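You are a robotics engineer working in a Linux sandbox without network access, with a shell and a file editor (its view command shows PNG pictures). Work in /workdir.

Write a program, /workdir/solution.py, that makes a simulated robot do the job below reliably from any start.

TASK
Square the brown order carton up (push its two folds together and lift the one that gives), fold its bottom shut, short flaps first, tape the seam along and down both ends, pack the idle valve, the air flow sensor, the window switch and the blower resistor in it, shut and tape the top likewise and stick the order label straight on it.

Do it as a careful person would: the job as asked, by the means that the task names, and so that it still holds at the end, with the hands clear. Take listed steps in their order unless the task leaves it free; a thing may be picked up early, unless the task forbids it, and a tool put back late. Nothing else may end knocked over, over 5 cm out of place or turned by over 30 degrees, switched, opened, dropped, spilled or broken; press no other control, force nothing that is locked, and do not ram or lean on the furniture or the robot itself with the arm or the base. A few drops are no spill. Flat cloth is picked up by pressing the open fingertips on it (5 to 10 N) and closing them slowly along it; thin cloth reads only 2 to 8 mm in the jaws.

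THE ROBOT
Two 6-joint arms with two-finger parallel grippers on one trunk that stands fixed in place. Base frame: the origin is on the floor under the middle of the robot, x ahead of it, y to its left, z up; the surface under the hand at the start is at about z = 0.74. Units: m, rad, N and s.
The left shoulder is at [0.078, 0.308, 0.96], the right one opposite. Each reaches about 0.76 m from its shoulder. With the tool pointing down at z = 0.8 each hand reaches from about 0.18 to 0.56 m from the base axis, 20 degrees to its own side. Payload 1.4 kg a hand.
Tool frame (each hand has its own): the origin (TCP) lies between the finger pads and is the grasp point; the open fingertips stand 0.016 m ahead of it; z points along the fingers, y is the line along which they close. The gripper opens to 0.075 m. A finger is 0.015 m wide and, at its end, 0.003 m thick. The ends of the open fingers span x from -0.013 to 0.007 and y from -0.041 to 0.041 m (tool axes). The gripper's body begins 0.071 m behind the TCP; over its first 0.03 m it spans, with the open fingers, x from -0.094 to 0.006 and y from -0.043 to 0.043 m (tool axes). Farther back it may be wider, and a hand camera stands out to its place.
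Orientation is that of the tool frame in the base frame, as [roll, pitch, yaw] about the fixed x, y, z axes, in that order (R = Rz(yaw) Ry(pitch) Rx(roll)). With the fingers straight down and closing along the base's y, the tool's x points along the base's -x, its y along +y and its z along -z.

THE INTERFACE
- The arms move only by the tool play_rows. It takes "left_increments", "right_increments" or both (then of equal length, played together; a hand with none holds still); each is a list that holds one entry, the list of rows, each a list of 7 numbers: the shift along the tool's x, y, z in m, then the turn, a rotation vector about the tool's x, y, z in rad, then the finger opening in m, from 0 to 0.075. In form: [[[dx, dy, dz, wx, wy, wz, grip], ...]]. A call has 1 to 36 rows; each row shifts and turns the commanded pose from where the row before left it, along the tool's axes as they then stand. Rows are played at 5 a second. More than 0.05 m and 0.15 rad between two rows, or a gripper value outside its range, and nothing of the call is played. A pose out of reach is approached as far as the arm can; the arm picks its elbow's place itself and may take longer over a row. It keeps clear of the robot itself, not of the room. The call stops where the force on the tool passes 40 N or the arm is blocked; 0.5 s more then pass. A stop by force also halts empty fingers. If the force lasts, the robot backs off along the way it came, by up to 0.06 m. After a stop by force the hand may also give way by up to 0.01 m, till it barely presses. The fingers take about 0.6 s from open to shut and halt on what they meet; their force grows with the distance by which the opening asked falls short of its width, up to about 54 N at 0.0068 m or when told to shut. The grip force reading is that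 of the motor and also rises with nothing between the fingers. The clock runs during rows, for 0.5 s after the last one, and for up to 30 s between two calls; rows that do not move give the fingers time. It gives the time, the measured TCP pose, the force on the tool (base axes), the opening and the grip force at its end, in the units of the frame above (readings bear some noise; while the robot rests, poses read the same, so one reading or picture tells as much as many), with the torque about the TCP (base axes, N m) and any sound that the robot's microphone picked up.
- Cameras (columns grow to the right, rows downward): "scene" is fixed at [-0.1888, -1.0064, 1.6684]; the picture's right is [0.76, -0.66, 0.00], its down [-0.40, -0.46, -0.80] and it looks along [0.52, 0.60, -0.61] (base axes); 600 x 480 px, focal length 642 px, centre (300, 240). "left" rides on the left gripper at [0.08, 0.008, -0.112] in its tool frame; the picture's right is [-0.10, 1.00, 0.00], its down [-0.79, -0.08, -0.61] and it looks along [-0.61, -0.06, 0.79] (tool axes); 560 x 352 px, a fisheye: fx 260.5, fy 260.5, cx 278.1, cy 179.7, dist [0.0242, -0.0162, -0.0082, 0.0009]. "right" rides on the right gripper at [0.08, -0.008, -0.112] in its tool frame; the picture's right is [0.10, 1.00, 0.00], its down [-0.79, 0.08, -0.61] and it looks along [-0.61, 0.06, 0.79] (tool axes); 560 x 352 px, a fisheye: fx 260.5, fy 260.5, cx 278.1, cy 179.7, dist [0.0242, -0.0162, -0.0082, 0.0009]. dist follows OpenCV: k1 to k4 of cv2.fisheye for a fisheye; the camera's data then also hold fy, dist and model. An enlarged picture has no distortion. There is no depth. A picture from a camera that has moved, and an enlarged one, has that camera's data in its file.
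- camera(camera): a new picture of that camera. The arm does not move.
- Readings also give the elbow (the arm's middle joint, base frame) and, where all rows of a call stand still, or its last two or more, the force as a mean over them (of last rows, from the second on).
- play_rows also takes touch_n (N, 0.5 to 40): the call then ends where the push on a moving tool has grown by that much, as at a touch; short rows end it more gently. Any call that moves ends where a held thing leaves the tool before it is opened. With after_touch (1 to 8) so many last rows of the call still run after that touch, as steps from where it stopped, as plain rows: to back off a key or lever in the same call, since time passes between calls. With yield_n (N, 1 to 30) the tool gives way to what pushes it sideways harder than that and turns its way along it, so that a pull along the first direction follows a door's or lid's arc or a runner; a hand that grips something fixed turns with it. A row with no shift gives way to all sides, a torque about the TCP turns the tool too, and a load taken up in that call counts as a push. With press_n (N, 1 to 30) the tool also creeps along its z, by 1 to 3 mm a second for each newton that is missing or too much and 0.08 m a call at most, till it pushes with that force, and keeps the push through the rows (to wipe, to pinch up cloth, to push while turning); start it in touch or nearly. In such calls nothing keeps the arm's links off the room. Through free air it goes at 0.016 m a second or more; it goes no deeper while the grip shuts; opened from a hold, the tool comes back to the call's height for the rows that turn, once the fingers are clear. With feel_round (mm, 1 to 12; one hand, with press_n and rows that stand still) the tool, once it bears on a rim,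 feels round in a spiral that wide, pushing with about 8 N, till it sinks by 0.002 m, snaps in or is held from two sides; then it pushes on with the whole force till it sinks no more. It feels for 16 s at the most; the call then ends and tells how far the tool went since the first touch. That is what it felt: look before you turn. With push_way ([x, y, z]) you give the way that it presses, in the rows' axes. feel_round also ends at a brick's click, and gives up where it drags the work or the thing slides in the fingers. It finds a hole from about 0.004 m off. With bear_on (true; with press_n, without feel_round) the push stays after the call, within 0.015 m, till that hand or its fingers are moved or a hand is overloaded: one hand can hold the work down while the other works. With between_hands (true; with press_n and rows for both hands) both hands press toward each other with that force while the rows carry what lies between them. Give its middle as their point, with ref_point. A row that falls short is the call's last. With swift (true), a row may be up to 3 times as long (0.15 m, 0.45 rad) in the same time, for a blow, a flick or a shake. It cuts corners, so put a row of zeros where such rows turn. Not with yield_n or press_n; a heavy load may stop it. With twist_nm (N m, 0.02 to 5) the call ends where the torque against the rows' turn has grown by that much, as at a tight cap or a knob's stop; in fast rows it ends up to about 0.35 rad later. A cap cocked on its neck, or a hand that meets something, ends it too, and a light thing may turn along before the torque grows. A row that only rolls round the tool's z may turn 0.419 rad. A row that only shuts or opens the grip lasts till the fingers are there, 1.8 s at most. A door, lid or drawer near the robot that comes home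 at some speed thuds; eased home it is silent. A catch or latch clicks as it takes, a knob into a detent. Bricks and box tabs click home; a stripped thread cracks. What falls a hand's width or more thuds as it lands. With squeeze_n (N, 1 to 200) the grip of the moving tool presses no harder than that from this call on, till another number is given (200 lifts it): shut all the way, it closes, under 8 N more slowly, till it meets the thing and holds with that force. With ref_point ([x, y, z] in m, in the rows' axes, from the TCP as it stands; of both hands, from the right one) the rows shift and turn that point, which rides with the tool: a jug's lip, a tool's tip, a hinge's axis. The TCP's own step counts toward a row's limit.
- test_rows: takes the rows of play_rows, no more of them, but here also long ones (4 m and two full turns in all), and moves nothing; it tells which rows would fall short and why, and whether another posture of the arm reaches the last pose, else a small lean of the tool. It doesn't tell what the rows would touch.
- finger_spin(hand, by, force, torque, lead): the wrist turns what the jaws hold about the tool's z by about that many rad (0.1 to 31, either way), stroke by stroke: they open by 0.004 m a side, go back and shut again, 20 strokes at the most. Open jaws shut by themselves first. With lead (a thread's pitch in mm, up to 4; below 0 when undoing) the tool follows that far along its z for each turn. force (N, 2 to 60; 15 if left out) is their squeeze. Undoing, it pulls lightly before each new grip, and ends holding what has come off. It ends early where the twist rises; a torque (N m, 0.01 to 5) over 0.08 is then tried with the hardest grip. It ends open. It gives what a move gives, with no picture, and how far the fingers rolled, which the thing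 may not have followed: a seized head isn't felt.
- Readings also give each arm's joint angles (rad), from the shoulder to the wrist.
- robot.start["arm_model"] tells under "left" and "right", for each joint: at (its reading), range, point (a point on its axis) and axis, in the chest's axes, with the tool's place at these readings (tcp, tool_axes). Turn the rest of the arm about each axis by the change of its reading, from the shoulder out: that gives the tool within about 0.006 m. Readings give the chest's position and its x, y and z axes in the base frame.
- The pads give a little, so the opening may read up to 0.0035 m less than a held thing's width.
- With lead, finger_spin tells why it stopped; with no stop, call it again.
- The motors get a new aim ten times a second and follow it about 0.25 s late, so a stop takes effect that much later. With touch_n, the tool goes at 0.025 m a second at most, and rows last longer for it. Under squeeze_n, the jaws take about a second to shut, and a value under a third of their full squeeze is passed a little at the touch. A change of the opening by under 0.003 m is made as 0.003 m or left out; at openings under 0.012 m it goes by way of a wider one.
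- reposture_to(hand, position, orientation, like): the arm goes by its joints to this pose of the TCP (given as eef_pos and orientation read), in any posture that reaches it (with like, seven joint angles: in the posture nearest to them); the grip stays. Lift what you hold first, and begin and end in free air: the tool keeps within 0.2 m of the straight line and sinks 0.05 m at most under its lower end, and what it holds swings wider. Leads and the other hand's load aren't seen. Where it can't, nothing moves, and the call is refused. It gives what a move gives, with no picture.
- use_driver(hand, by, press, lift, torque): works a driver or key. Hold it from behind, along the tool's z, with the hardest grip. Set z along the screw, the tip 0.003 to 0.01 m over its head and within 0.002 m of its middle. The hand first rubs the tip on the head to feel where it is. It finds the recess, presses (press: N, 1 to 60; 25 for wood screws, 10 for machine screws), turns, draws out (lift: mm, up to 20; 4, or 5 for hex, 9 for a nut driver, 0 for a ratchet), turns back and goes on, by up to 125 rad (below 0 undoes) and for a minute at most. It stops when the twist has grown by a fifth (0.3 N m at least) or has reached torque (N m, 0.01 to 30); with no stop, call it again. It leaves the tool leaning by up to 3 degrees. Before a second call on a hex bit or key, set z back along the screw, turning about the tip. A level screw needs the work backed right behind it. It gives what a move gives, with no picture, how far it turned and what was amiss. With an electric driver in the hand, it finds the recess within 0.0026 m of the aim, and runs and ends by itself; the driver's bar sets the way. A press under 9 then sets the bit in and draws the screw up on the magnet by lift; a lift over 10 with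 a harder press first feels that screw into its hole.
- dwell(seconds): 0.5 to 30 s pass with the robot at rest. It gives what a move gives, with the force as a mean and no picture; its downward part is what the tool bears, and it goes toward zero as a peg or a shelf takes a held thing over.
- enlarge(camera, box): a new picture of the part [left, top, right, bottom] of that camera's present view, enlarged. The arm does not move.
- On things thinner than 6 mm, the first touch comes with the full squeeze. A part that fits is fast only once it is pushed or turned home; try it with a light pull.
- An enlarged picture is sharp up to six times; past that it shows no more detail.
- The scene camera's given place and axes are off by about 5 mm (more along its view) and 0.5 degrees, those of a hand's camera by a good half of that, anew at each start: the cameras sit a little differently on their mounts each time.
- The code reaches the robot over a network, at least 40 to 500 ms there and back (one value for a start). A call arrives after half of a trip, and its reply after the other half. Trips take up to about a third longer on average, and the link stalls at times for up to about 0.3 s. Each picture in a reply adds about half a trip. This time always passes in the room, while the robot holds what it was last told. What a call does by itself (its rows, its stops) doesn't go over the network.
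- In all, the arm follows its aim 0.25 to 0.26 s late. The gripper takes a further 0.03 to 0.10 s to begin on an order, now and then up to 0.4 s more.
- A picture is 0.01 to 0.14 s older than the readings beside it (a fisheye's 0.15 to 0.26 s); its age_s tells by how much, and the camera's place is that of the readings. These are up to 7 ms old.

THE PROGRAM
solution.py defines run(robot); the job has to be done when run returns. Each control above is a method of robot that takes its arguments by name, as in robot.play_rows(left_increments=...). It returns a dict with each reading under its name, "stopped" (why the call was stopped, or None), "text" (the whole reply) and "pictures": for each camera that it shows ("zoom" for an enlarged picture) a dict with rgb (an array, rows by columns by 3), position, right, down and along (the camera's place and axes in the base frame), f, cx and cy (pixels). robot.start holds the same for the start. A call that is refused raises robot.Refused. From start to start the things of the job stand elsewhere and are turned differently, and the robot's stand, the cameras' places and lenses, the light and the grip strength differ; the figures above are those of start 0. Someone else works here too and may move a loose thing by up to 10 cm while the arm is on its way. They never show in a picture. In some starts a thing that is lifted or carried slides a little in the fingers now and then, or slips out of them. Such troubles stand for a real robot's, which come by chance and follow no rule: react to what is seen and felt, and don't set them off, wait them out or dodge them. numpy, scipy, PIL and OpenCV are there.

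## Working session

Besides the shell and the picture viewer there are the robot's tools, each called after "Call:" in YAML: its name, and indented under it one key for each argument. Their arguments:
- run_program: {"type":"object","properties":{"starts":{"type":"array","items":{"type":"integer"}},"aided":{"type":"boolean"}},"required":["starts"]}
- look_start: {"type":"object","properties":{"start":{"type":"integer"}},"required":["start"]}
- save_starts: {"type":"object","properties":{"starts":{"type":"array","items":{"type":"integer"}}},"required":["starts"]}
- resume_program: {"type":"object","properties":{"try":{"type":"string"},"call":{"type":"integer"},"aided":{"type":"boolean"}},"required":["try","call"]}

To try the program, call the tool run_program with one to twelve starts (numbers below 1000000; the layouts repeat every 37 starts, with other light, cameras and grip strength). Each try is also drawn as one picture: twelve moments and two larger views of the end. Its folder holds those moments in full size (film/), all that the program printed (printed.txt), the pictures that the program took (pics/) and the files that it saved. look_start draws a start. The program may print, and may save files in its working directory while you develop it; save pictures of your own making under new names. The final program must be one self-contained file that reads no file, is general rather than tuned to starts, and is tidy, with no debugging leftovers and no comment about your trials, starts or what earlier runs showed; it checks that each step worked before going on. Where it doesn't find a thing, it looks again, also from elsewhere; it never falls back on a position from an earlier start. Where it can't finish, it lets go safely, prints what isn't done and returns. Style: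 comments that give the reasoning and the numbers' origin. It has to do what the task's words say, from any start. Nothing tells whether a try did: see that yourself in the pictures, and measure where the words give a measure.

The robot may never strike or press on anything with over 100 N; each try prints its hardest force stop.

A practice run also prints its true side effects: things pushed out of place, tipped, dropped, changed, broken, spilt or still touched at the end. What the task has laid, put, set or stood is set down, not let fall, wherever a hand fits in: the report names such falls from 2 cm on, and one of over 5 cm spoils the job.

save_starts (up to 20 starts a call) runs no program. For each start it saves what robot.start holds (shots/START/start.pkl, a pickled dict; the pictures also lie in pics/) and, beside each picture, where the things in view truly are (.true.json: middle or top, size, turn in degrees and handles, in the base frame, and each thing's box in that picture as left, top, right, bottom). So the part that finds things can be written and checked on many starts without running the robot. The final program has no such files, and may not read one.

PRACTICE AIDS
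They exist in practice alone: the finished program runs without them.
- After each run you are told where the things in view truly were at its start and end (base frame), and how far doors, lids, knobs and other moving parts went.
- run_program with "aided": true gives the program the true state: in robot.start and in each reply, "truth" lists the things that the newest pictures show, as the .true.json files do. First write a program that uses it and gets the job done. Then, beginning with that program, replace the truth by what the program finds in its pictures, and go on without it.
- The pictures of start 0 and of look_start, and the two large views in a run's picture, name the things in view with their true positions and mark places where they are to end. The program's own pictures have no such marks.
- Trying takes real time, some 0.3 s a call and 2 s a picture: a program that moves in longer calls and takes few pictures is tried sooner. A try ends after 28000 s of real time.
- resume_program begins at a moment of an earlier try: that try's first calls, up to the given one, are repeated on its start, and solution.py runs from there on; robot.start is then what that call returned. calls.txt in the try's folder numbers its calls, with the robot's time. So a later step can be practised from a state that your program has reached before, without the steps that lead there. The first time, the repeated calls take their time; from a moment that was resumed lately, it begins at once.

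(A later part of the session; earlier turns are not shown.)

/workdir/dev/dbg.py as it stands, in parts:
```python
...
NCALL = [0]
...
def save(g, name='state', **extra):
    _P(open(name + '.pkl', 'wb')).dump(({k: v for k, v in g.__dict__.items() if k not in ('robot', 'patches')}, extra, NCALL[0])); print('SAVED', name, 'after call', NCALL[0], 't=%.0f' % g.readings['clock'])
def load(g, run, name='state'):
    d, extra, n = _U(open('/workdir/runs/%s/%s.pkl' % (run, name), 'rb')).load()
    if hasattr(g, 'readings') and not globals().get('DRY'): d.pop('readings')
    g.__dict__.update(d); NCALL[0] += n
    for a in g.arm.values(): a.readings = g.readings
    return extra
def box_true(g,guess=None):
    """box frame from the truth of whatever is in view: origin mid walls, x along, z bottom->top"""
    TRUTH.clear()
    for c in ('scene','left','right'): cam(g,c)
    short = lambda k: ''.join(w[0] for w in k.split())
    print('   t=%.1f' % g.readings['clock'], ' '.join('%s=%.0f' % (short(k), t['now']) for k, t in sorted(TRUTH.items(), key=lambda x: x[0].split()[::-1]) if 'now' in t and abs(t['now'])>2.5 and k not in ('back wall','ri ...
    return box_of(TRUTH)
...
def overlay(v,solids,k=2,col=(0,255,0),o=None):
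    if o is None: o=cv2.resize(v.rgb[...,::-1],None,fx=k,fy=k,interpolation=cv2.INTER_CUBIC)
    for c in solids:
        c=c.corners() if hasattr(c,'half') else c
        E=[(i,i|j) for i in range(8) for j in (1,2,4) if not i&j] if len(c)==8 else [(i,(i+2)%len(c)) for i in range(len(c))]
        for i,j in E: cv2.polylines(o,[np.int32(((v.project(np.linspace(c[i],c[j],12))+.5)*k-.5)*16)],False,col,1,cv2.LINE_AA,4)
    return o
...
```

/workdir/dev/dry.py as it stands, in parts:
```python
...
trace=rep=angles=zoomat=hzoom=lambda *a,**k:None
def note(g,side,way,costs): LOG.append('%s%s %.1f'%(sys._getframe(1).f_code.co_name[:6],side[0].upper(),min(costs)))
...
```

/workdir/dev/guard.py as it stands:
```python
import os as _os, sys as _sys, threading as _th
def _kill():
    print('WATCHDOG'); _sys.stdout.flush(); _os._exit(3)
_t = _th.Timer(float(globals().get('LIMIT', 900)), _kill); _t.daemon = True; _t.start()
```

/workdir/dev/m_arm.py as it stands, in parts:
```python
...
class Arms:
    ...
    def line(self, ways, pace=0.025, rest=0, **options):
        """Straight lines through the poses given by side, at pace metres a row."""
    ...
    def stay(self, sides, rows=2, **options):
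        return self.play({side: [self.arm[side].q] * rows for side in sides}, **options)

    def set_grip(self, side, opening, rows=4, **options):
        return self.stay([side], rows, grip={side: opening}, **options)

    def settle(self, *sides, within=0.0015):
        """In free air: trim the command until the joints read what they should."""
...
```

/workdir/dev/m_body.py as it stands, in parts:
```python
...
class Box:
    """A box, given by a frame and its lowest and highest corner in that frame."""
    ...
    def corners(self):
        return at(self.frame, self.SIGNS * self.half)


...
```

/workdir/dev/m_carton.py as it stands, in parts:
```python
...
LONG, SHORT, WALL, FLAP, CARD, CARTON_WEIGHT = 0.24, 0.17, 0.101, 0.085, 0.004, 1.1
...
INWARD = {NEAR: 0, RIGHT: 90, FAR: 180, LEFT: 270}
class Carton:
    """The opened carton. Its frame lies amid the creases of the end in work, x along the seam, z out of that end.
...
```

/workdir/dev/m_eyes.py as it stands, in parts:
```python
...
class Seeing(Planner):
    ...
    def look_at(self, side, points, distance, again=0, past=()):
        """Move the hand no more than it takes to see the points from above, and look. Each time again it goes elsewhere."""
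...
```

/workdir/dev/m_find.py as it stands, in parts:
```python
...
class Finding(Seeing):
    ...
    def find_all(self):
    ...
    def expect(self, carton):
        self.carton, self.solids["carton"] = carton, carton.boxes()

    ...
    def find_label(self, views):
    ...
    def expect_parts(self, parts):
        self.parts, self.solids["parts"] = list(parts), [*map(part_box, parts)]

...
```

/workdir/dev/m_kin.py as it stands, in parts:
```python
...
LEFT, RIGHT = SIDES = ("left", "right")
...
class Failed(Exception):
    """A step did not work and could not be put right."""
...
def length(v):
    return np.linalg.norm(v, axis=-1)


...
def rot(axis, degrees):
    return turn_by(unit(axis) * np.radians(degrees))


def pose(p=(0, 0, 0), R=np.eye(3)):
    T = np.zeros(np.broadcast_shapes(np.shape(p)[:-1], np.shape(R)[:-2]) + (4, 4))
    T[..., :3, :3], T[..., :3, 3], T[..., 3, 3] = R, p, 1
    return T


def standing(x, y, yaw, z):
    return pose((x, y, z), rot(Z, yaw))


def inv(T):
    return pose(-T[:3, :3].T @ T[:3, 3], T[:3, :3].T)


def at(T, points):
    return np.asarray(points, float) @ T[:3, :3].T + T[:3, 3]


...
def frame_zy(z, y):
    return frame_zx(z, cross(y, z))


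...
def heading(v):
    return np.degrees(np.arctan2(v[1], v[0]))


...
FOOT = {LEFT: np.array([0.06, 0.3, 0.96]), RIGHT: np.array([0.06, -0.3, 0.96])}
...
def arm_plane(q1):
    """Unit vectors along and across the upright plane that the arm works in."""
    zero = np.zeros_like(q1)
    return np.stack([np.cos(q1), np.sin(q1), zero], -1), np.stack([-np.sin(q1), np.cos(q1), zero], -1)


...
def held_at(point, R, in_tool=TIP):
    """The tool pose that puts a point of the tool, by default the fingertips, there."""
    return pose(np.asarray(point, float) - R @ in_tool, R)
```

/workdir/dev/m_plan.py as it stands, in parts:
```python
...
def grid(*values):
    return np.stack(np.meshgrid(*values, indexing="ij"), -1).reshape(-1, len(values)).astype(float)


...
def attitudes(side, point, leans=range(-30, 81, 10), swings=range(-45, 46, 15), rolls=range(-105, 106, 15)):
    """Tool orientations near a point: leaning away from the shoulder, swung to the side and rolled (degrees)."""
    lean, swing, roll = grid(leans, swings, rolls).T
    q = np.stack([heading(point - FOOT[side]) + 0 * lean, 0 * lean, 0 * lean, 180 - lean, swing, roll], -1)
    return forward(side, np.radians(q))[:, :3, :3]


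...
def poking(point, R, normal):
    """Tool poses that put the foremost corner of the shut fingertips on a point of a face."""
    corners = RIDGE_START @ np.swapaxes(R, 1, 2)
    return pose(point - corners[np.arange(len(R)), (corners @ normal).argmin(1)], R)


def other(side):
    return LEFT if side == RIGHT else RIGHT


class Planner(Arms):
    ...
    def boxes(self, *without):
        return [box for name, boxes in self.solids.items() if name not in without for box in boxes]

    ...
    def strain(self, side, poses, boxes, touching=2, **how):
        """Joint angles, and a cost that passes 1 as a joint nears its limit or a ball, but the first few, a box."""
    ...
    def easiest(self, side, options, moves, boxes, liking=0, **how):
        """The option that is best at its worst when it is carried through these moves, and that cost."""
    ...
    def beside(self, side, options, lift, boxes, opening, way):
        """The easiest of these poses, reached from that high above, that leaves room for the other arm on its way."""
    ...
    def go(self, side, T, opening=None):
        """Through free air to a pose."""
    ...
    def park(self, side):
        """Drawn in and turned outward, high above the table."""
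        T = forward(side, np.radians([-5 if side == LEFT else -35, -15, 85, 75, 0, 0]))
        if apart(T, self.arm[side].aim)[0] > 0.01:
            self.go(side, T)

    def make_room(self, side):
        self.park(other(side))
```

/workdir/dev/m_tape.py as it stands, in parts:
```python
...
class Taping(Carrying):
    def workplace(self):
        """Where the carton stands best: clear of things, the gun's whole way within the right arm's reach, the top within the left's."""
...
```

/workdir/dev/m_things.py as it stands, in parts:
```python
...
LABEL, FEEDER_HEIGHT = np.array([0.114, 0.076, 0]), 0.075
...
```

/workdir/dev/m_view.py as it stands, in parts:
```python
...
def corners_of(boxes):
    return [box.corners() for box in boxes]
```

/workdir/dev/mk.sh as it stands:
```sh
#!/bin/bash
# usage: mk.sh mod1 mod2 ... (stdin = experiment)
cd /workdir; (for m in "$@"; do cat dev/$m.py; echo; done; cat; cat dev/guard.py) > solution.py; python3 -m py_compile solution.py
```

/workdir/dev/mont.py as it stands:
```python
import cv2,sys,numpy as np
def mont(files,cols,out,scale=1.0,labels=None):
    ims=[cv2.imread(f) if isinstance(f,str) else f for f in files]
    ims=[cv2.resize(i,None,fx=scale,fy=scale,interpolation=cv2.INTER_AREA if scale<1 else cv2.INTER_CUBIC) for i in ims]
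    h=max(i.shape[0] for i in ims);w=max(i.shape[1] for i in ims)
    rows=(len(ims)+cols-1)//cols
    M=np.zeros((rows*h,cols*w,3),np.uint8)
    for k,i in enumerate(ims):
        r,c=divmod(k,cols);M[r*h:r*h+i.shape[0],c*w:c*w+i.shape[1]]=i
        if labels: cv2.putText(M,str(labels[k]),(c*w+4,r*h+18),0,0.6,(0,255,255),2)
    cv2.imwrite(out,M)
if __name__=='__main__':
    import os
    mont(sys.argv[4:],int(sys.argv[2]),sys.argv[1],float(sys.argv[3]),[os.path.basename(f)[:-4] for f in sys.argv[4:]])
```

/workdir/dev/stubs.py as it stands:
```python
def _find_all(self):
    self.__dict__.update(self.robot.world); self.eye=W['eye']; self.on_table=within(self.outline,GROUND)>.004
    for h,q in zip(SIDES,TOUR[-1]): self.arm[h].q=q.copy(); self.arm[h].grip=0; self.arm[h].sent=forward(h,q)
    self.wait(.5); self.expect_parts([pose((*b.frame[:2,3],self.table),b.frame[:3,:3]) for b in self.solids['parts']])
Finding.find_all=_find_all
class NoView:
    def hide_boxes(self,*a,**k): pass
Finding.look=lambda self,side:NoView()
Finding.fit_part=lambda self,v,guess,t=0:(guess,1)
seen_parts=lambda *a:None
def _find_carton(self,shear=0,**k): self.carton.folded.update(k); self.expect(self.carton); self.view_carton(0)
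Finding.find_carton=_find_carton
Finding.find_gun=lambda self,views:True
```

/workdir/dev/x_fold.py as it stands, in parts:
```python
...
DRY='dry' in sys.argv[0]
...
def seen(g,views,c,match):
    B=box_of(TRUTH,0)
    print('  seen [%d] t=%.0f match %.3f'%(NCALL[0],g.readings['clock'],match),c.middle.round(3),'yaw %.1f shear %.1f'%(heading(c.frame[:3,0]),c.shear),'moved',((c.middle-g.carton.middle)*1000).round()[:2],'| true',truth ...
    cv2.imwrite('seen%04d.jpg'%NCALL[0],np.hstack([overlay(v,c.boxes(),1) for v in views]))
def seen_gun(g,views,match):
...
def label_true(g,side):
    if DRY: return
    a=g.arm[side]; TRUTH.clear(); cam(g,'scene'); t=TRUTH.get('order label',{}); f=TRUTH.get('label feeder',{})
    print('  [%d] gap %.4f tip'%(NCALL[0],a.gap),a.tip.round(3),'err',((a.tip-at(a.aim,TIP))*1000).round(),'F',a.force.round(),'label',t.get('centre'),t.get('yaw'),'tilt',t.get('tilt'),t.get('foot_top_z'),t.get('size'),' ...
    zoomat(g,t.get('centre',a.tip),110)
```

Call:
resume_program:
  try: "073_start1"
  call: 617
  aided: true

```text
start 1: the program ran to its end; ended at 1292 s after 34 calls; force stops 0; side effects: wj label is still touched; picture: runs/074_start1/film.png
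truly, at the start (base frame, m): brown order carton middle [0.459, -0.215, 0.743], turned -92.0 degrees; idle valve middle [0.513, 0.012, 0.759], turned -91.0 degrees; brown order carton inside top [0.414, -0.214, 0.829], turned -92.0 degrees; air flow sensor middle [0.324, -0.033, 0.754], turned 9.0 degrees; window switch middle [0.33, 0.112, 0.756], turned 68.0 degrees; blower resistor middle [0.428, 0.127, 0.756], turned 120.0 degrees; order label middle [0.618, 0.024, 0.816], turned -92.0 degrees; brown order carton left bottom flap middle [0.37, -0.177, 0.749], turned to 0.0 degrees (shut 90.0, open 0.0); brown order carton front bottom flap middle [0.365, -0.212, 0.743], turned to 0.0 degrees (shut 90.0, open 0.0); brown order carton left wall middle [0.46, -0.18, 0.749], turned to 2.0 degrees (shut 90.0, open 0.0); brown order carton back bottom flap middle [0.359, -0.382, 0.752], turned to 0.0 degrees (shut 90.0, open 0.0); brown order carton back wall middle [0.452, -0.385, 0.752], turned to 178.0 degrees (shut 90.0, open 0.0); brown order carton right bottom flap middle [0.361, -0.417, 0.746], turned to -0.0 degrees (shut 90.0, open 0.0); brown order carton left top flap middle [0.55, -0.184, 0.749], turned to 0.0 degrees (shut 90.0, open 0.0); brown order carton front top flap middle [0.553, -0.219, 0.743], turned to 0.0 degrees (shut 90.0, open 0.0); brown order carton right wall middle [0.451, -0.421, 0.746], turned to 2.0 degrees (shut 90.0, open 0.0)
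truly, at the end (base frame, m): brown order carton middle [0.532, -0.122, 0.793], turned -40.0 degrees; order label middle [0.625, 0.023, 0.873], turned -92.0 degrees; brown order carton front top flap middle [0.504, -0.155, 0.844], turned to 90.3 degrees (shut 90.0, open 0.0); brown order carton left top flap middle [0.415, -0.137, 0.84], turned to 90.0 degrees (shut 90.0, open 0.0); brown order carton back top flap middle [0.446, -0.22, 0.844], turned to 90.2 degrees (shut 90.0, open 0.0); label feeder middle [0.644, 0.023, 0.778], turned -92.0 degrees; brown order carton left wall middle [0.382, -0.109, 0.793], turned to 90.6 degrees (shut 90.0, open 0.0); brown order carton right top flap middle [0.536, -0.238, 0.84], turned to 90.0 degrees (shut 90.0, open 0.0); brown order carton front bottom flap middle [0.504, -0.155, 0.743], turned to 90.0 degrees (shut 90.0, open 0.0); brown order carton back wall middle [0.418, -0.253, 0.793], turned to 89.4 degrees (shut 90.0, open 0.0); brown order carton right wall middle [0.568, -0.267, 0.793], turned to 90.6 degrees (shut 90.0, open 0.0); leaflet middle [0.832, -0.365, 0.873], turned -92.0 degrees
truly, parts that move: brown order carton left bottom flap turns from 90 (shut) to 0 (open) degrees: 0 at the start, 0 to 89.9 on the way, 89.7 at the end; brown order carton front bottom flap turns from 90 (shut) to 0 (open) degrees: 0 at the start, 0 to 90.2 on the way, 90 at the end; brown order carton left wall turns from 90 (shut) to 0 (open) degrees: 2 at the start, 2 to 90.6 on the way, 90.6 at the end; brown order carton back bottom flap turns from 90 (shut) to 0 (open) degrees: 0 at the start, 0 to 90.2 on the way, 90 at the end; brown order carton back wall turns from 90 (shut) to 0 (open) degrees: 178 at the start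, 89.4 to 178 on the way, 89.4 at the end; brown order carton right bottom flap turns from 90 (shut) to 0 (open) degrees: -0 at the start, -0 to 89.9 on the way, 89.7 at the end; brown order carton left top flap turns from 90 (shut) to 0 (open) degrees: 0 at the start, 0 to 112.9 on the way, 90 at the end; brown order carton front top flap turns from 90 (shut) to 0 (open) degrees: 0 at the start, 0 to 90.3 on the way, 90.3 at the end
[0.6113 0.0317 0.8105] -1.5596647416920495
plan_label left[   1.06 1000.11 1000.02  985.    999.   1000.  ] [(80, 7, -94), (64, -19, -88)]
plan_label right[   1.58 1000.57 1000.   1000.    999.   1000.  ] [(49, -40, -61), (11, -54, -13)]
  [631] gap 0.0400 tip [0.571 0.053 0.809] err [ 0.  0. -2.] F [-4.  1.  2.] label [0.618, 0.024, 0.816] -92.0 tilt 0 [0.815, 0.817] [0.076, 0.114, 0.0] feeder [0.644, 0.023, 0.778]
  [635] gap 0.0002 tip [0.572 0.053 0.816] err [ 1. -0.  5.] F [-3.  1.  3.] label [0.619, 0.024, 0.819] -92.0 tilt 1 [0.816, 0.822] [0.076, 0.114, 0.0] feeder [0.644, 0.023, 0.778]
  [638] gap 0.0002 tip [0.574 0.053 0.832] err [-1.  0.  1.] F [ 3. -2. -4.] label [0.62, 0.024, 0.827] -92.0 tilt 13 [0.816, 0.838] [0.076, 0.114, 0.0] feeder [0.644, 0.023, 0.778]
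  [641] gap 0.0002 tip [0.579 0.052 0.851] err [-1. -0.  0.] F [ 2. -3. -5.] label [0.621, 0.023, 0.837] -92.0 tilt 25 [0.816, 0.857] [0.076, 0.114, 0.0] feeder [0.644, 0.023, 0.778]
  [644] gap 0.0002 tip [0.582 0.052 0.87 ] err [-1. -1. -1.] F [ 3. -2. -4.] label [0.623, 0.023, 0.855] -92.0 tilt 26 [0.833, 0.876] [0.076, 0.114, 0.0] feeder [0.644, 0.023, 0.778]
  [647] gap 0.0002 tip [0.584 0.052 0.889] err [-3. -0. -2.] F [-2.  1. -4.] label [0.626, 0.023, 0.874] -92.0 tilt 25 [0.853, 0.895] [0.076, 0.114, 0.0] feeder [0.644, 0.023, 0.778]
SAVED label after call 648 t=1286
```

```bash
cd /workdir && cat dev/last.sh; ls runs/074_start1/pics | grep png | tr '\n' ' '; dev/last.sh 'zoom|right' 3 0.6 9
```

```text
#!/bin/bash
# last.sh [pattern] [cols] [scale] [tailN] : montage of the newest run's pictures
cd /workdir; d=${D:-$(ls -d runs/* | sort -V | tail -1)}; python3 dev/mont.py ${O:-tmp/a.png} ${2:-3} ${3:-1} $(ls $d/pics/*.png | sort -V | grep -v /000_ | grep -E "${1:-.}" | tail -${4:-12}); echo $d
677_left.png 681_right.png 684_right.png 692_scene.png 693_scene.png 694_zoom.png 696_scene.png 697_zoom.png 699_scene.png 700_zoom.png 702_scene.png 703_zoom.png 705_scene.png 706_zoom.png 708_scene.png 709_zoom.png 712_right.png runs/074_start1
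```

View /workdir/tmp/a.png

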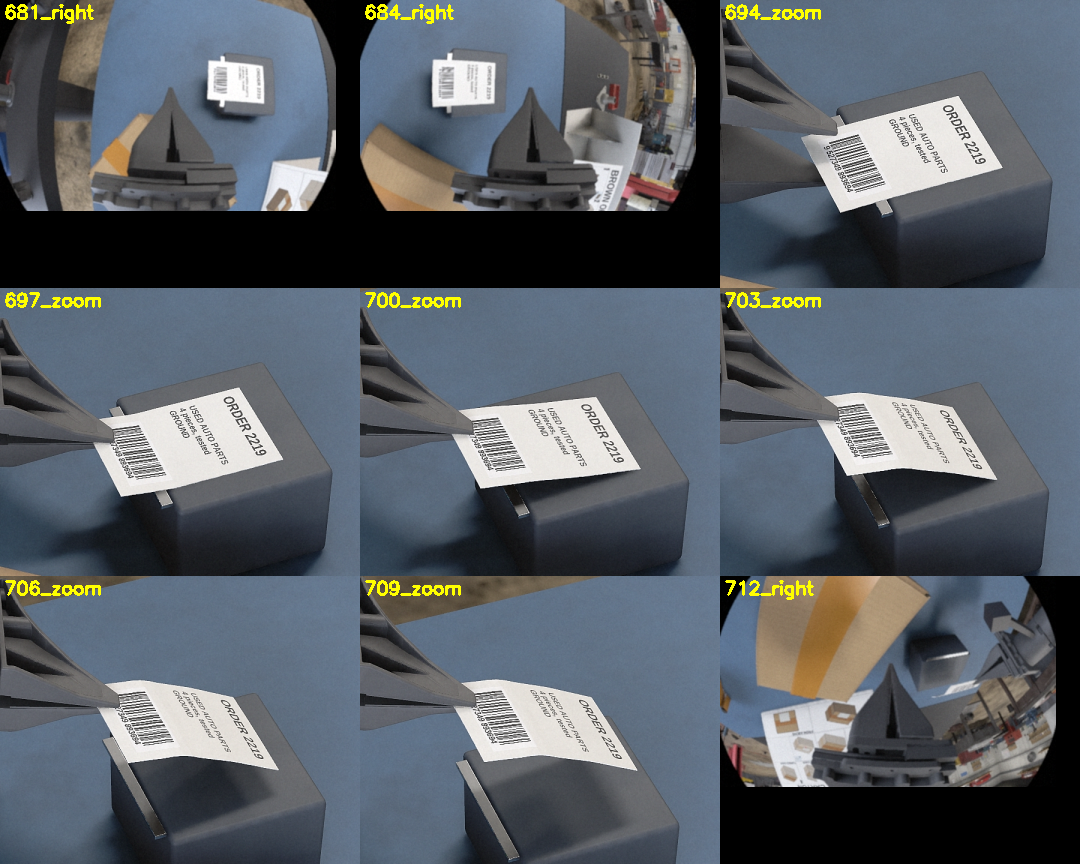

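```bash
cd /workdir && cat > dev/m_label.py <<'E'

# ------------------------------------------------------------------ the label
# Held by its free end, the tab, it bends a third of the way along, and the rest droops by 15 degrees.

TAB, REST, DROOP = LABEL[0] / 3, LABEL[0] * 2 / 3, 15
# Ways to hold the tab: place along its edge, turn on it and which way round. The jaws take 0.018 of the 0.024 that overhang.
TAB_HOLDS = grid((-0.02, 0, 0.02), range(-45, 46, 15), (1, -1))
TAB_WAYS = arm_plane(np.radians(TAB_HOLDS[:, 1]))[0]
TAB_GRIPS = held_at(TAB_HOLDS[:, :1] * Y + (0.018 - TAB - 0.007 * np.abs(TAB_WAYS[:, 1:2])) * X, frame_zy(TAB_WAYS, TAB_HOLDS[:, 2:] * Z))


def tab_frame(bend):
    """On the bend, turned with the tab, in the frame of the lying label."""
    return pose((TAB - LABEL[0] / 2) * X, rot(Y, bend))


def hanging_boxes(tab, droop=DROOP):
    half = LABEL[1] / 2
    return [Box(tab, (-TAB, -half, 0), (0, half, 0)), Box(tab @ pose(R=rot(Y, droop)), (0, -half, 0), (REST, half, 0))]


class Labelling(Packing):

    def look_for_label(self):
        points = Box(self.label, -LABEL / 2, LABEL / 2).corners()
        side = min(SIDES, key=lambda side: length(points[0] - FOOT[side]))
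        self.make_room(side)
        self.find_label([self.look_at(side, points, 0.25, again) for again in range(2)])

    def bend_costs(self, side, labels, bends):
        """For each label and grip the best bend of the tab, and its cost."""
        poses = np.array([labels[:, None] @ tab_frame(bend) @ TAB_GRIPS for bend in bends])
        costs = np.max([self.strain(side, pose(z * Z) @ poses, self.boxes(), touching=10, opening=0.02, alone=True)[1] for z in (0, 0.06)], 0)
        costs += (np.array(bends)[:, None, None] / 40) ** 2
        return np.array(bends)[costs.argmin(0)], costs.min(0)

    def plan_label(self):
        """It goes amid either long flap, either way round, as the sheet shows it."""
        places = np.array([self.carton.frame @ standing(0, y, yaw, CARD / 2) for y in (FLAP / 2, -FLAP / 2) for yaw in (0, 180)])
        plans = []
        for side in SIDES:
            first, taking = self.bend_costs(side, self.label[None], (10, 20, 30))
            last, laying = self.bend_costs(side, places, (22, 32, 42))
            costs = taking + laying + 15 * np.abs(TAB_HOLDS[:, 0]) + (TAB_HOLDS[:, 1] / 50) ** 2
            place, hold = np.unravel_index(costs.argmin(), costs.shape)
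            plans.append((costs.min(), side, TAB_GRIPS[hold], first[0, hold], places[place], last[place, hold]))
            note(self, side, [self.label @ tab_frame(first[0, hold]) @ TAB_GRIPS[hold]], [costs.min(), 1000 + taking[0, hold], *(1000 + TAB_HOLDS[hold]), 1000 + place])
        return min(plans, key=lambda plan: plan[0])[1:]

    def take_label(self, side, grip, bend):
        T, ahead = self.label @ tab_frame(bend) @ grip, self.label[:3, 0]
        self.make_room(side)
        self.go(side, pose(-0.03 * ahead) @ T, 0.055)
        self.line({side: T}, pace=0.008)
        self.settle(side)
        self.set_grip(side, 0, 6, squeeze_n=200)
        self.line({side: pose(0.012 * ahead + 0.07 * Z) @ T}, pace=0.005)
        balls = at(inv(grip) @ pose(R=rot(Y, DROOP)), grid((0.01, 0.04, 0.065), (-0.025, 0.025), [0]))
        self.arm[side].load = np.c_[balls, np.full(len(balls), 0.018)]
        label_true(self, side)

    def true_grip(self, side, grip):
        """How the label really hangs in the jaws, as the other hand sees it."""
        arm = self.arm[side]
        tab, load, arm.load = arm.tool @ inv(grip), arm.load, arm.load[:0]
        self.solids["label"], views = hanging_boxes(tab), []
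        for again in range(3):
            views.append(self.look_at(other(side), np.vstack(corners_of(self.solids["label"])), 0.25, again))
            found, match = fit(patches_of(views, "paper", at(tab, 0.02 * X), 0.1),
                               lambda x, y, yaw, droop: corners_of(hanging_boxes(tab @ standing(x, y, yaw, 0), droop)),
                               np.array([0, 0, 0, DROOP]), (0.004, 0.004, 6, 3))
            print('  hanging', found, match); DRY or cv2.imwrite('seen%04d.jpg' % NCALL[0], overlay(views[-1], hanging_boxes(tab @ standing(*found[:3], 0), found[3])))
            if match > 0.8:
                del self.solids["label"]
                return inv(standing(*found[:3], 0)) @ grip
        raise Failed("the label does not hang in the jaws")

    def lay_label(self, side, grip, place, bend):
        """Its far edge comes down first, where it belongs, and the hand swings round that edge. Then the other
        hand presses it on, so that the glue lets go of the lower finger."""
        helper, ahead = other(side), place[:3, 0]
        swing = [pose(REST * ((1 - np.cos(angle)) * ahead + np.sin(angle) * Z)) @ place @ tab_frame(bend)
                 for angle in np.radians(np.linspace(bend + DROOP, 0, 5))]
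        self.go(side, pose(0.02 * Z) @ swing[0] @ grip)
        grip = self.true_grip(side, grip)
        self.line({side: pose(0.012 * Z) @ swing[0] @ grip}, pace=0.005)
        self.settle(side, within=0.001)
        label_true(self, side)
        self.line({side: swing[0] @ grip}, pace=0.003)
        label_true(self, side)
        self.line({side: [tab @ grip for tab in swing]}, pace=0.003)
        label_true(self, side); save(self, 'laid')
        spots = at(place, grid((0.03, 0.045), (-0.02, 0, 0.02), [0]))
        options = np.concatenate([poking(spot, attitudes(helper, spot, range(-20, 61, 10)), Z) for spot in spots])
        press = self.beside(helper, options, 0.03, self.boxes(), 0, [swing[-1] @ grip])
        self.go(helper, pose(0.03 * Z) @ press, 0)
        self.press_on(helper, press)
        label_true(self, side)
        # The hand rises as it opens, so that the lower finger stays where it is.
        opened = pose(0.008 * swing[-1][:3, 2]) @ swing[-1] @ grip
        self.line({side: opened}, pace=0.002, grip={side: 0.016})
        label_true(self, side)
        self.line({side: pose(-0.04 * swing[-1][:3, 0]) @ opened}, pace=0.004)
        label_true(self, side)
        self.line({helper: pose(0.03 * Z) @ press}, pace=0.006, push={helper: 0 * Z})
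        label_true(self, side)

    def press_on(self, side, T):
        self.line({side: T}, pace=0.006)
        self.stay([side], 5, push={side: -9 * Z})

    def smooth_label(self, place):
        """A fingertip presses on all of it in turn; a stroke would drag the carton along."""
        moves = pose(grid((0.044, 0, -0.044), (0, -0.025, 0.025), [0]) @ place[:3, :3].T)
        plans = [(*self.easiest(side, poking(place[:3, 3], attitudes(side, place[:3, 3], range(-20, 51, 10), (-15, 0, 15)), Z),
                                moves, self.boxes(), touching=4, opening=0, alone=True), side) for side in SIDES]
        T, cost, side = min(plans, key=lambda plan: plan[1] + plan[0][2, 2])
        note(self, side, [T], [cost])
        self.make_room(side)
        self.go(side, pose(0.03 * Z) @ moves[0] @ T, 0)
        for move in moves:
            self.line({side: pose(0.015 * Z) @ move @ T}, pace=0.012)
            self.press_on(side, move @ T)
            trace(self, side, 'press')
            self.line({side: pose(0.015 * Z) @ move @ T}, pace=0.005, push={side: 0 * Z})
        label_true(self, side)

    def stick_label(self):
        self.look_for_label()
        side, grip, first, place, last = self.plan_label()
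        self.take_label(side, grip, first)
        self.lay_label(side, grip, place, last)
        self.smooth_label(place)
        print('place', place[:3, 3], heading(place[:3, 0]))
E
cat > tmp/run.py <<'E'
def run(robot):
    global TRACE
    TRACE=not DRY
    g=Labelling(robot)
    try:
        if DRY:
            g.find_all(); g.expect_parts([]); g.expect(Carton(pose((.45,-.2,g.table+.103)),.103)); g.park(LEFT); g.park(RIGHT); g.expect(Carton(g.workplace(),.103,0,dict.fromkeys(INWARD,90)))
        else:
            load(g,RUN,'taped')
        g.stick_label(); save(g,'stuck'); g.park(LEFT); g.park(RIGHT); DRY or box_true(g)
    except Failed as e:
        if DRY: raise
        print('FAILED',e)
RUN='073_start1'; LIMIT=1500
E
cat >> dev/stubs.py <<'E'
Finding.find_label=lambda self,views:None
patches_of=lambda *a,**k:[]
fit=lambda patches,model,guess,*a,**k:(np.asarray(guess,float),1)
E
dev/mk.sh $(cat dev/mods) < tmp/run.py; OVER=1.8 timeout 550 python3 dev/dry.py all 2>/dev/null | cut -c1-170 | grep -E "besid|smoo|FAIL|Err|LOW"; python3 dev/dry.py 1 -v
```

```text
6: besideL 8.0 => ok (sim 185 cpu 3)
14: workplR 2.1, plan_lL 5.8, plan_lR 2.6 => FAILED the right arm finds no clear way in stick_label>lay_label>go>route (sim 74 cpu 8)
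36: plan_lL 9.3, plan_lR 9.6 => FAILED the left arm finds no clear way in stick_label>take_label>go>route (sim 63 cpu 5)
1: workplR 0.2, plan_lL 1.1, plan_lR 1.7, [laid], besideR 0.0, smoothR 0.0, [stuck] => ok (sim 186 cpu 2)
```

Call:
resume_program:
  try: "073_start1"
  call: 617
  aided: true

```text
start 1: the program ran to its end; ended at 1379 s after 91 calls; force stops 0; side effects: none; picture: runs/075_start1/film.png
truly, at the start (base frame, m): brown order carton middle [0.459, -0.215, 0.743], turned -92.0 degrees; idle valve middle [0.513, 0.012, 0.759], turned -91.0 degrees; brown order carton inside top [0.414, -0.214, 0.829], turned -92.0 degrees; air flow sensor middle [0.324, -0.033, 0.754], turned 9.0 degrees; window switch middle [0.33, 0.112, 0.756], turned 68.0 degrees; blower resistor middle [0.428, 0.127, 0.756], turned 120.0 degrees; order label middle [0.618, 0.024, 0.816], turned -92.0 degrees; brown order carton left bottom flap middle [0.37, -0.177, 0.749], turned to 0.0 degrees (shut 90.0, open 0.0); brown order carton front bottom flap middle [0.365, -0.212, 0.743], turned to 0.0 degrees (shut 90.0, open 0.0); brown order carton left wall middle [0.46, -0.18, 0.749], turned to 2.0 degrees (shut 90.0, open 0.0); brown order carton back bottom flap middle [0.359, -0.382, 0.752], turned to 0.0 degrees (shut 90.0, open 0.0); brown order carton back wall middle [0.452, -0.385, 0.752], turned to 178.0 degrees (shut 90.0, open 0.0); brown order carton right bottom flap middle [0.361, -0.417, 0.746], turned to -0.0 degrees (shut 90.0, open 0.0); brown order carton left top flap middle [0.55, -0.184, 0.749], turned to 0.0 degrees (shut 90.0, open 0.0); brown order carton front top flap middle [0.553, -0.219, 0.743], turned to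 0.0 degrees (shut 90.0, open 0.0); brown order carton right wall middle [0.451, -0.421, 0.746], turned to 2.0 degrees (shut 90.0, open 0.0)
truly, at the end (base frame, m): brown order carton middle [0.532, -0.122, 0.793], turned -40.0 degrees; order label middle [0.509, -0.158, 0.846], turned -129.0 degrees; brown order carton back top flap middle [0.446, -0.22, 0.844], turned to 90.1 degrees (shut 90.0, open 0.0); brown order carton back wall middle [0.418, -0.253, 0.793], turned to 89.4 degrees (shut 90.0, open 0.0)
truly, parts that move: brown order carton left bottom flap turns from 90 (shut) to 0 (open) degrees: 0 at the start, 0 to 0 on the way, 0 at the end; brown order carton front bottom flap turns from 90 (shut) to 0 (open) degrees: 0 at the start, 0 to 90 on the way, 90 at the end; brown order carton left wall turns from 90 (shut) to 0 (open) degrees: 2 at the start, 2 to 90.6 on the way, 90.6 at the end; brown order carton back bottom flap turns from 90 (shut) to 0 (open) degrees: 0 at the start, 0 to 0 on the way, 0 at the end; brown order carton back wall turns from 90 (shut) to 0 (open) degrees: 178 at the start, 89.4 to 178 on the way, 89.4 at the end; brown order carton right bottom flap turns from 90 (shut) to 0 (open) degrees: -0 at the start, -0 to -0 on the way, -0 at the end; brown order carton left top flap turns from 90 (shut) to 0 (open) degrees: 0 at the start, 0 to 90 on the way, 90 at the end; brown order carton front top flap turns from 90 (shut) to 0 (open) degrees: 0 at the start, 0 to 90.3 on the way, 90.2 at the end
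plan_label left[   1.06 1000.1  1000.02  970.    999.   1000.  ] [(81, -15, -93)]
plan_label right[   1.55 1000.56 1000.02 1000.    999.   1000.  ] [(48, -41, -60)]
  [631] gap 0.0001 tip [0.581 0.051 0.883] err [-1. -1. -1.] F [ 3. -1. -4.] label [0.625, 0.024, 0.863] -94.0 tilt 28 [0.838, 0.889] [0.076, 0.114, 0.0] feeder [0.644, 0.023, 0.778]
  hanging [-0.0035 -0.0039  1.0694 16.0391] 0.87899524
  [642] gap 0.0001 tip [ 0.496 -0.116  0.905] err [-0. -0. -0.] F [ 5. -4. -2.] label [0.515, -0.16, 0.879] -133.0 tilt 36 [0.845, 0.913] [0.076, 0.114, 0.0] feeder [0.644, 0.023, 0.778]
  [645] gap 0.0001 tip [ 0.495 -0.115  0.892] err [-1.  0. -2.] F [0. 0. 3.] label [0.516, -0.163, 0.873] -131.0 tilt 30 [0.845, 0.901] [0.076, 0.114, 0.0] feeder [0.644, 0.023, 0.778]
  [648] gap 0.0001 tip [ 0.485 -0.107  0.851] err [-0. -1.  3.] F [-2.  1.  3.] label [0.51, -0.159, 0.852] -129.0 tilt 0 [0.845, 0.86] [0.076, 0.114, 0.0] feeder [0.644, 0.023, 0.778]
SAVED laid after call 649 t=1299
beside right[   0.   1072.64] [(0, 0, 99)]
  [653] gap 0.0001 tip [ 0.485 -0.107  0.85 ] err [ 0. -1.  3.] F [ 1. -2.  2.] label [0.51, -0.159, 0.852] -129.0 tilt 0 [0.845, 0.86] [0.076, 0.114, 0.0] feeder [0.644, 0.023, 0.778]
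  [656] gap 0.0161 tip [ 0.487 -0.108  0.855] err [-0. -0. -0.] F [-1.  0. -4.] label [0.509, -0.159, 0.85] -129.0 tilt 0 [0.845, 0.856] [0.076, 0.114, 0.0] feeder [0.644, 0.023, 0.778]
  [659] gap 0.0161 tip [ 0.456 -0.085  0.867] err [-2. -1. -3.] F [ 5. -2. -3.] label [0.509, -0.158, 0.847] -129.0 tilt 0 [0.845, 0.848] [0.076, 0.114, 0.0] feeder [0.644, 0.023, 0.778]
  [662] gap 0.0161 tip [ 0.456 -0.085  0.867] err [-2. -1. -3.] F [ 5. -3. -3.] label [0.509, -0.158, 0.847] -129.0 tilt 0 [0.845, 0.848] [0.076, 0.114, 0.0] feeder [0.644, 0.023, 0.778]
smooth_label right[0.] [(7, -16, -50)]
   r press err [-4. -5. -2.] [-1. -0. 10.]
   r press err [-6. -1. -2.] [ 1. -0. 13.]
   r press err [-4. -1. -2.] [ 1.  0. 11.]
   r press err [-6. -2. -1.] [-1.  0. 11.]
   r press err [-8. -4. -1.] [ 0.  1. 13.]
   r press err [-6. -3. -2.] [-4. -3. 12.]
   r press err [-8. -3. -1.] [-1.  0. 13.]
   r press err [-8. -5. -1.] [ 1.  2. 14.]
   r press err [-5. -2. -1.] [ 2.  1. 12.]
  [703] gap 0.0000 tip [ 0.477 -0.111  0.86 ] err [-4. -2.  2.] F [-0. -0. -3.] label [0.509, -0.158, 0.846] -129.0 tilt 0 [0.845, 0.846] [0.076, 0.114, 0.0] feeder [0.644, 0.023, 0.778]
place [ 0.4984 -0.1482  0.8405] -38.6295980304036
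SAVED stuck after call 704 t=1374
   t=1379.0 btf=90
```

```bash
cd /workdir && dev/last.sh 'zoom' 3 0.6 9
```

```text
runs/075_start1
```

View /workdir/tmp/a.png

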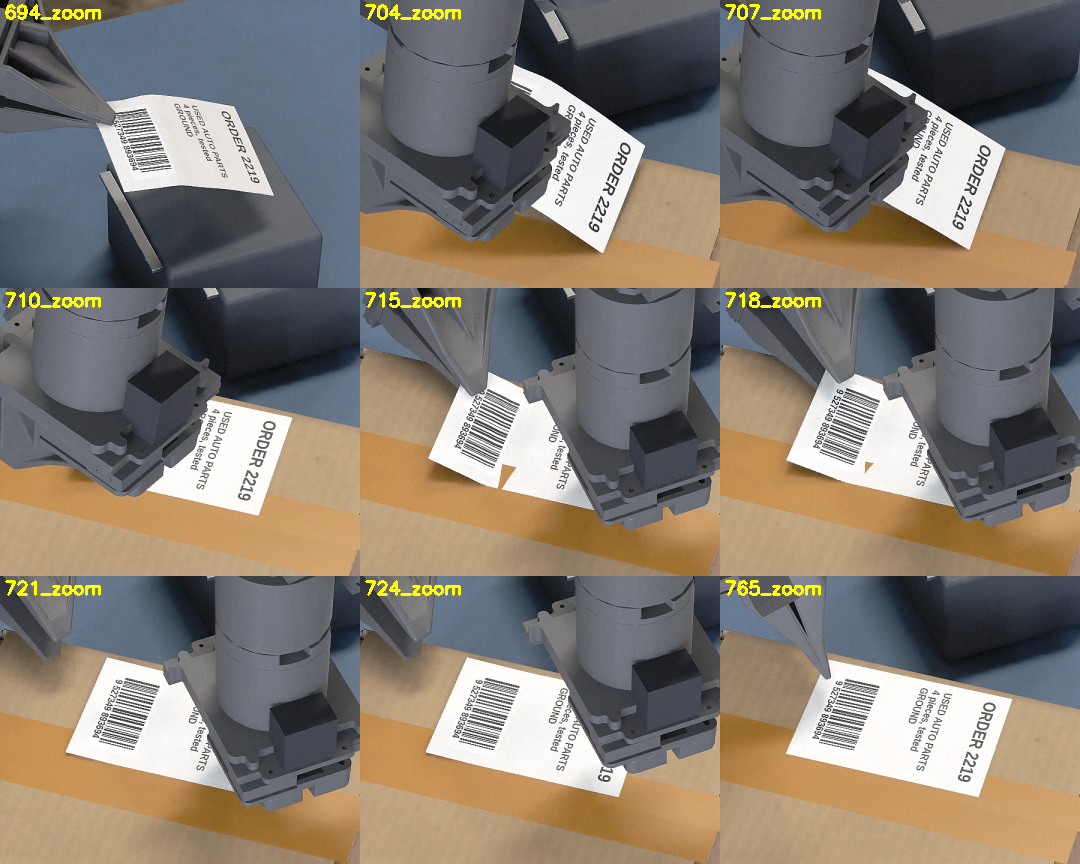

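```bash
cd /workdir && cat dev/m_erect.py dev/m_pack.py
```

```text
# ------------------------------------------------------------------ squaring the carton up

# The hinges of the lower and of the raised fold, in the flat carton's frame. It gapes by 2 degrees, which gives a push
# only 3.5 mm of leverage, and each millimetre that a fingertip bears beside a hinge takes half a millimetre of that away.
FOLDS = np.array([[-LONG / 2, 0, 0.003], [LONG / 2 + SHORT, 0, 0.0105]])


def prodding(flat, fold, higher=0.0):
    """Tool poses with one finger on the table and a corner of the other on a fold, and how unlike the best one each is."""
    inward = -np.sign(fold[0])
    tilt, aside, twist, turned = grid(range(20, 51, 5), range(-55, 56, 5), range(-40, 41, 10), (1, -1)).T
    pointing = inward * np.tan(np.radians(tilt))[:, None] * X + np.tan(np.radians(aside))[:, None] * Y - Z
    R = frame_zy(pointing, turned[:, None] * arm_plane(np.radians(twist))[0])
    corners = RIDGE_START @ np.swapaxes(R, 1, 2)
    corners = np.take_along_axis(corners, np.argsort(-inward * corners[..., :1], 1), 1)
    behind = np.concatenate([corners[:, 1:] - corners[:, :1], RIDGE_WAY @ np.swapaxes(R, 1, 2)], 1)
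    sharp = np.degrees(np.arctan2(-inward * behind[..., 0], np.abs(behind[..., 2]))).min(1)
    parting = inward * turned[:, None] * R[:, :, 1]
    opening = (fold[2] + higher + np.minimum(behind[:, :3, 2].min(1), 0)) / np.maximum(parting[:, 2], 0.01)
    liking = (np.maximum(12 - sharp, 0) / 12) ** 2 + (aside / 100) ** 2 + (twist / 80) ** 2 + (np.minimum(opening, 0) / 0.002) ** 2
    good = (liking < 1.5) & (parting[:, 2] > 0.25)
    tips = corners[:, 0] + parting * opening[:, None] / 2
    return (flat @ pose(fold + higher * Z - tips, R))[good], liking[good]


def fold_arc(flat, angle, radius=SHORT):
    """How the fold that gives has moved when the carton has opened by that angle."""
    return pose(flat[:3, :3] @ (rot(Y, -angle) @ (radius * X) - SHORT * X))


class Erecting(Shoving):

    def plan_opening(self, flat, higher=0.0):
        """The hand that lifts, its pose on the raised fold, the other's pose on the lower fold, and the cost."""
        along = flat[:3, 0]
        lifter, boxes = RIGHT if along[1] < 0.3 else LEFT, self.boxes("carton")
        options, liking = prodding(flat, FOLDS[0])
        stop, first = self.easiest(other(lifter), options, [pose(-0.008 * along), pose(0.03 * Z - 0.01 * along)], boxes, liking,
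                                   touching=4, opening=0, alone=True)
        options, liking = prodding(flat, FOLDS[1], higher)
        lift, second = self.easiest(lifter, options, [fold_arc(flat, angle) for angle in (90, 45, 136)] + [pose(0.01 * along)], boxes, liking,
                                    touching=4, opening=0.015, alone=True)
        return lifter, lift, stop, max(first, second)

    def open_carton(self, higher=0.0):
        """One fingertip stands behind the lower fold. The other pushes the raised fold towards it and lifts it.
        Tells whether the fold gave."""
        along = self.flat[:3, 0]
        flat = pose(-0.005 * along) @ self.flat            # where it will lie once it is pushed up to the first fingertip
        lifter, lift, stop, cost = self.plan_opening(flat, higher)
        stopper = other(lifter)
        note(self, lifter, [lift], [cost]); note(self, stopper, [stop], [cost])

        def push(angle, force):
            """Gives how much farther apart the fingertips stay than the folds would be."""
            inward = flat[:3, :3] @ rot(Y, -0.45 * angle) @ -X
            self.line({lifter: fold_arc(flat, angle) @ lift, stopper: stop}, pace=0.004 if angle < 20 else 0.01, rest=3 * (angle < 10),
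                      push={lifter: force * inward, stopper: 0.65 * force * along - 0.2 * force * Z})
            trace(self, stopper, angle, 1); trace(self, lifter, angle)
            lifting, stopping = (self.arm[side].tip - at(self.arm[side].aim, TIP) for side in (lifter, stopper))
            return (lifting - stopping) @ along

        self.go_both({lifter: pose(0.014 * along + 0.03 * Z) @ lift, stopper: pose(0.03 * Z) @ stop})
        self.set_grip(lifter, 2 * (at(lift, RIDGE_START)[:, 2].min() - self.table) / abs(lift[2, 1]), 1)
        self.settle(*SIDES)
        self.line({stopper: stop, lifter: pose(0.014 * along) @ lift}, pace=0.006, push=dict.fromkeys(SIDES, -Z))
        self.line({lifter: lift}, pace=0.004)
        print('gap', self.arm[lifter].grip, self.arm[lifter].gap); trace(self, lifter, 'in', 1)
        # The fold gives from about 10 N on. The arms bend by some 6 mm; more, and a fingertip has slipped off.
        gave = push(0, 7) > -0.016
        if gave:
            for angle, force in ((0, 11), (6, 13), (7, 20), (16, 15)):
                push(angle, force)
            # If the carton has risen flat instead, its folds are now 0.024 farther apart.
            gave = -0.02 < push(40, 7) < 0.003
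        if not gave:
            self.line({lifter: pose(0.004 * Z) @ lift, stopper: stop}, pace=0.008, push={lifter: -3 * along, stopper: -Z})
            self.line({lifter: [pose(0.012 * along + z * Z) @ lift for z in (0.004, 0.04)], stopper: [stop, pose(0.04 * Z) @ stop]},
                      pace=0.008, push=dict.fromkeys(SIDES, 0 * Z))
            return False
        for angle in (60, 80):
            push(angle, 6)
        self.lean_over(lifter, lift, flat, 136, 25)
        return True

    def lean_over(self, side, groove, flat, until, seconds):
        """The corners spring back by some 45 degrees, so the carton is held leaning that far past square.
        The fingertip bears down on it, or it would slide away instead."""
        def on_top(angle):
            return pose(0.003 * Z - 0.01 * flat[:3, 0]) @ fold_arc(flat, angle) @ groove

        self.line({side: on_top(85)}, pace=0.004, push={side: -9 * Z})
        self.line({other(side): pose(0.03 * Z - 0.01 * flat[:3, 0]) @ self.arm[other(side)].aim}, pace=0.01, push={other(side): 0 * Z})
        self.solids["carton"] = [Box(flat, (-0.12, -0.14, 0), (0.15, 0.14, 0.18))]
        self.make_room(side)
        trace(self, side, 85)
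        self.line({side: [on_top(angle) for angle in np.linspace(95, until, 5)]}, pace=0.01, push={side: -3 * Z})
        self.wait(seconds)
        trace(self, side, until)
        self.line({side: [on_top(angle) for angle in np.linspace(until, 105, 4)] + [pose(0.035 * Z) @ on_top(95)]}, pace=0.012, push={side: 0 * Z})
        self.expect(Carton(flat @ pose((0, -WALL / 2, (SHORT + CARD) / 2), rot(X, 90)), WALL + FLAP))

# ------------------------------------------------------------------ packing
# With its camera the hand is nearly as long as the carton. Only the right one reaches all of the
# bottom, and only with some grips. So a part that it cannot take that way is first laid ready for it.

def tilted(yaw, roll, pitch):
    return Rotation.from_euler("ZXY", np.c_[yaw, roll, pitch], degrees=True).as_matrix()


PART_GRIPS = held_at(0.01 * Z, tilted(*grid((0, 180), (0, -10, 10), range(120, 241, 10)).T))
PART_BALLS = np.array([[x, 0, PART[2] / 2, PART[1] / 2] for x in (-0.02, 0.02)])
BOTTOM = 2 * CARD - WALL - CARD / 2           # its inside, in the carton's frame
# Two rows of two: where along the carton they may go, and how far they are slid there. The second row
# shoves the first up to the near end, which leaves the far flap room to be creased right down.
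ROWS = [((-0.066, -0.052), 0), ((0.008,), 0.026)]


class Packing(Taping):

    def look_for_parts(self, count, near):
        """Round the places where parts were last known to be."""
        points = at_each(np.array(near), 0.07 * Box.SIGNS[::2] * (1, 1, 0)).reshape(-1, 3) * (1, 1, 0) + self.table * Z
        views = []
        for again in range(6):
            views.append(self.look_at(SIDES[again % 3 == 2], points, 0.4, again, self.boxes("trunk", "parts", "sheet", "gun")))
            if self.find_parts(views, count):
                return True
        return False

    def shaft(self):
        """The carton with thick walls, which cannot slip between the hand's balls."""
        return [Box(self.carton.crease(edge), (-0.06, -0.14, -WALL), (CARD / 2, 0.14, FLAP)) for edge in INWARD] + self.boxes("carton")

    def plan_stowing(self, lanes):
        """For each grip the best tool pose in the next row, and its cost. The part may come down a little tilted."""
        along, slide = ROWS[self.packed // 2]
        x, y, yaw, roll, pitch = grid(along, lanes, (-12, 0, 12), (-9, 0, 9), range(-10, 11, 5)).T
        height = BOTTOM + 0.003 + np.radians(np.abs(np.c_[pitch, roll])) @ PART[:2] / 2
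        poses = self.carton.frame @ pose(np.c_[x, y, height], tilted(yaw, roll, pitch)) @ PART_GRIPS[:, None]
        liking = (yaw / 20) ** 2 + (roll / 20) ** 2 + (pitch / 20) ** 2 + 30 * (0.044 - np.abs(y))
        costs = np.max([[self.strain(RIGHT, pose(back * self.carton.frame[:3, 0]) @ options, self.shaft(), opening=0.055, alone=True)[1]
                         for options in poses] for back in {0, slide}], 0) + liking
        return poses[np.arange(len(poses)), costs.argmin(1)], costs.min(1)

    def part_costs(self, side, places, grips, but):
        """How hard each grip is on a part in each place, with one part out of the way."""
        poses, boxes = (places[:, None] @ grips).reshape(-1, 4, 4), [box for box in self.boxes() if box is not self.solids["parts"][but]]
        costs = [self.strain(side, pose(z * Z) @ poses, boxes, touching=0, opening=0.07, alone=True)[1] for z in (0, 0.055)]
        return np.maximum(*costs).reshape(len(places), -1)

    def take_part(self, side, k, grip):
        """Gives the tool's pose, or None if the part is not where it was or is not held."""
        arm, part = self.arm[side], self.parts[k]
        self.make_room(side)
        self.go(side, pose(0.055 * Z) @ part @ grip, 0.07)
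        self.settle(side, within=0.003)
        self.expect_parts(self.parts[:k] + self.parts[k + 1:])
        view = self.look(side)
        view.hide_boxes(self.boxes("trunk"), margin=0)
        found, match = self.fit_part([view], part, 3)
        seen_parts(self, [view], [(found, match), (part, 0)])
        if match < 0.4 or np.greater(apart(found, part), (0.016, 0.35)).any():
            raise Missed(part)
        self.line({side: [pose(0.04 * Z) @ found @ grip, found @ grip]}, pace=0.012)
        self.set_grip(side, 0, 7, squeeze_n=30)
        arm.load = np.c_[at(inv(grip), PART_BALLS[:, :3]), PART_BALLS[:, 3]]
        self.line({side: pose(0.05 * Z) @ found @ grip}, pace=0.012)
        print('gap', arm.gap)

    def set_part_down(self, side, way):
        """Down along these poses, open just enough, and back."""
        arm = self.arm[side]
        self.go(side, way[0])
        self.settle(side)
        self.line({side: way[1:]}, pace=0.01)
        trace(self, side, 'down %.4f' % arm.gap); TRACE and zoomat(self, arm.tip + .08 * Z, 220)
        arm.load = arm.load[:0]
        self.set_grip(side, min(max(arm.gap, 0.04) + 0.016, OPEN))
        self.line({side: way[-2::-1]}, pace=0.014)

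    def stow(self, T):
        """Straight up from the pose in the carton. Higher up the hand has to lean away from its shoulder."""
        down = pose(ROWS[self.packed // 2][1] * self.carton.frame[:3, 0]) @ T
        tip = at(down, TIP)
        outward = unit((tip - FOOT[RIGHT]) * (1, 1, 0))
        options = np.array([held_at(tip + share * (self.carton.middle - tip) * (1, 1, 0), rot(cross(outward, Z), lean) @ T[:3, :3])
                            for share in (0, 0.2, 0.4, 0.6) for lean in range(0, 41, 4)])
        steps = [pose(z * Z) @ options for z in (0.205, 0.16, 0.12, 0.08, 0.04)] + [down[None], T[None]]
        way, cost = self.choose(RIGHT, steps, [self.shaft()] * len(steps), opening=0.055, alone=True)
        note(self, RIGHT, way, [cost])
        self.set_part_down(RIGHT, way)

    def lay_ready(self, picks, wanted):
        """Move the part that is easiest to take to where the right hand can take it with one of the wanted grips."""
        side = min(SIDES, key=lambda side: picks[side].min())
        k = picks[side].min(1).argmin()
        first, second = np.argsort(picks[side][k])[:10], np.argsort(wanted)[:4]
        places = all_standing(np.arange(0.2, 0.6, 0.03), np.arange(-0.3, 0.25, 0.03), range(0, 360, 20), self.table)
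        others = [box for box in self.boxes() if box is not self.solids["parts"][k]] + [Box(self.carton.frame, *hull(WALL)[[0, -1]])]
        places = places[np.min([box.distance(places[:, :3, 3]) for box in others] + [within(self.outline, places[:, :3, 3])], 0) > 0.055]
        setting = self.part_costs(side, places, PART_GRIPS[first], k) + picks[side][k, first]
        costs = setting.min(1) + (self.part_costs(RIGHT, places, PART_GRIPS[second], k) + wanted[second]).min(1)
        best = (costs + remoteness(places, self.parts[k])).argmin()
        grip = PART_GRIPS[first[setting[best].argmin()]]
        note(self, side, [places[best] @ grip], [costs[best] - wanted.min()])
        self.take_part(side, k, grip)
        self.set_part_down(side, [pose(z * Z) @ places[best] @ grip for z in (0.05, 0.001)])
        self.expect_parts(self.parts + [places[best]])

    def pack(self):
        lanes = np.array([-0.034, -0.024, 0.034, 0.044])
        poses, wanted = self.plan_stowing(lanes)
        for _ in range(20):
            picks = {side: np.vstack([self.part_costs(side, part[None], PART_GRIPS, k) for k, part in enumerate(self.parts)]) for side in SIDES}
            costs = picks[RIGHT] + wanted
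            k, grip = np.unravel_index(costs.argmin(), costs.shape)
            if costs.min() > wanted.min() + 2.5:
                self.lay_ready(picks, wanted)
                continue
            note(self, RIGHT, [poses[grip]], [costs.min()])
            self.take_part(RIGHT, k, PART_GRIPS[grip])
            self.stow(poses[grip])
            self.packed += 1
            free = (lanes * at(inv(self.carton.frame) @ poses[grip], TIP)[1] < 0) | (self.packed == 2)
            self.find_carton(); TRACE and (cam(self, RIGHT), parts_true(self))
            if self.packed == 4:
                return
            poses, wanted = self.plan_stowing(lanes[free])
        raise Failed("not all parts are packed")
```

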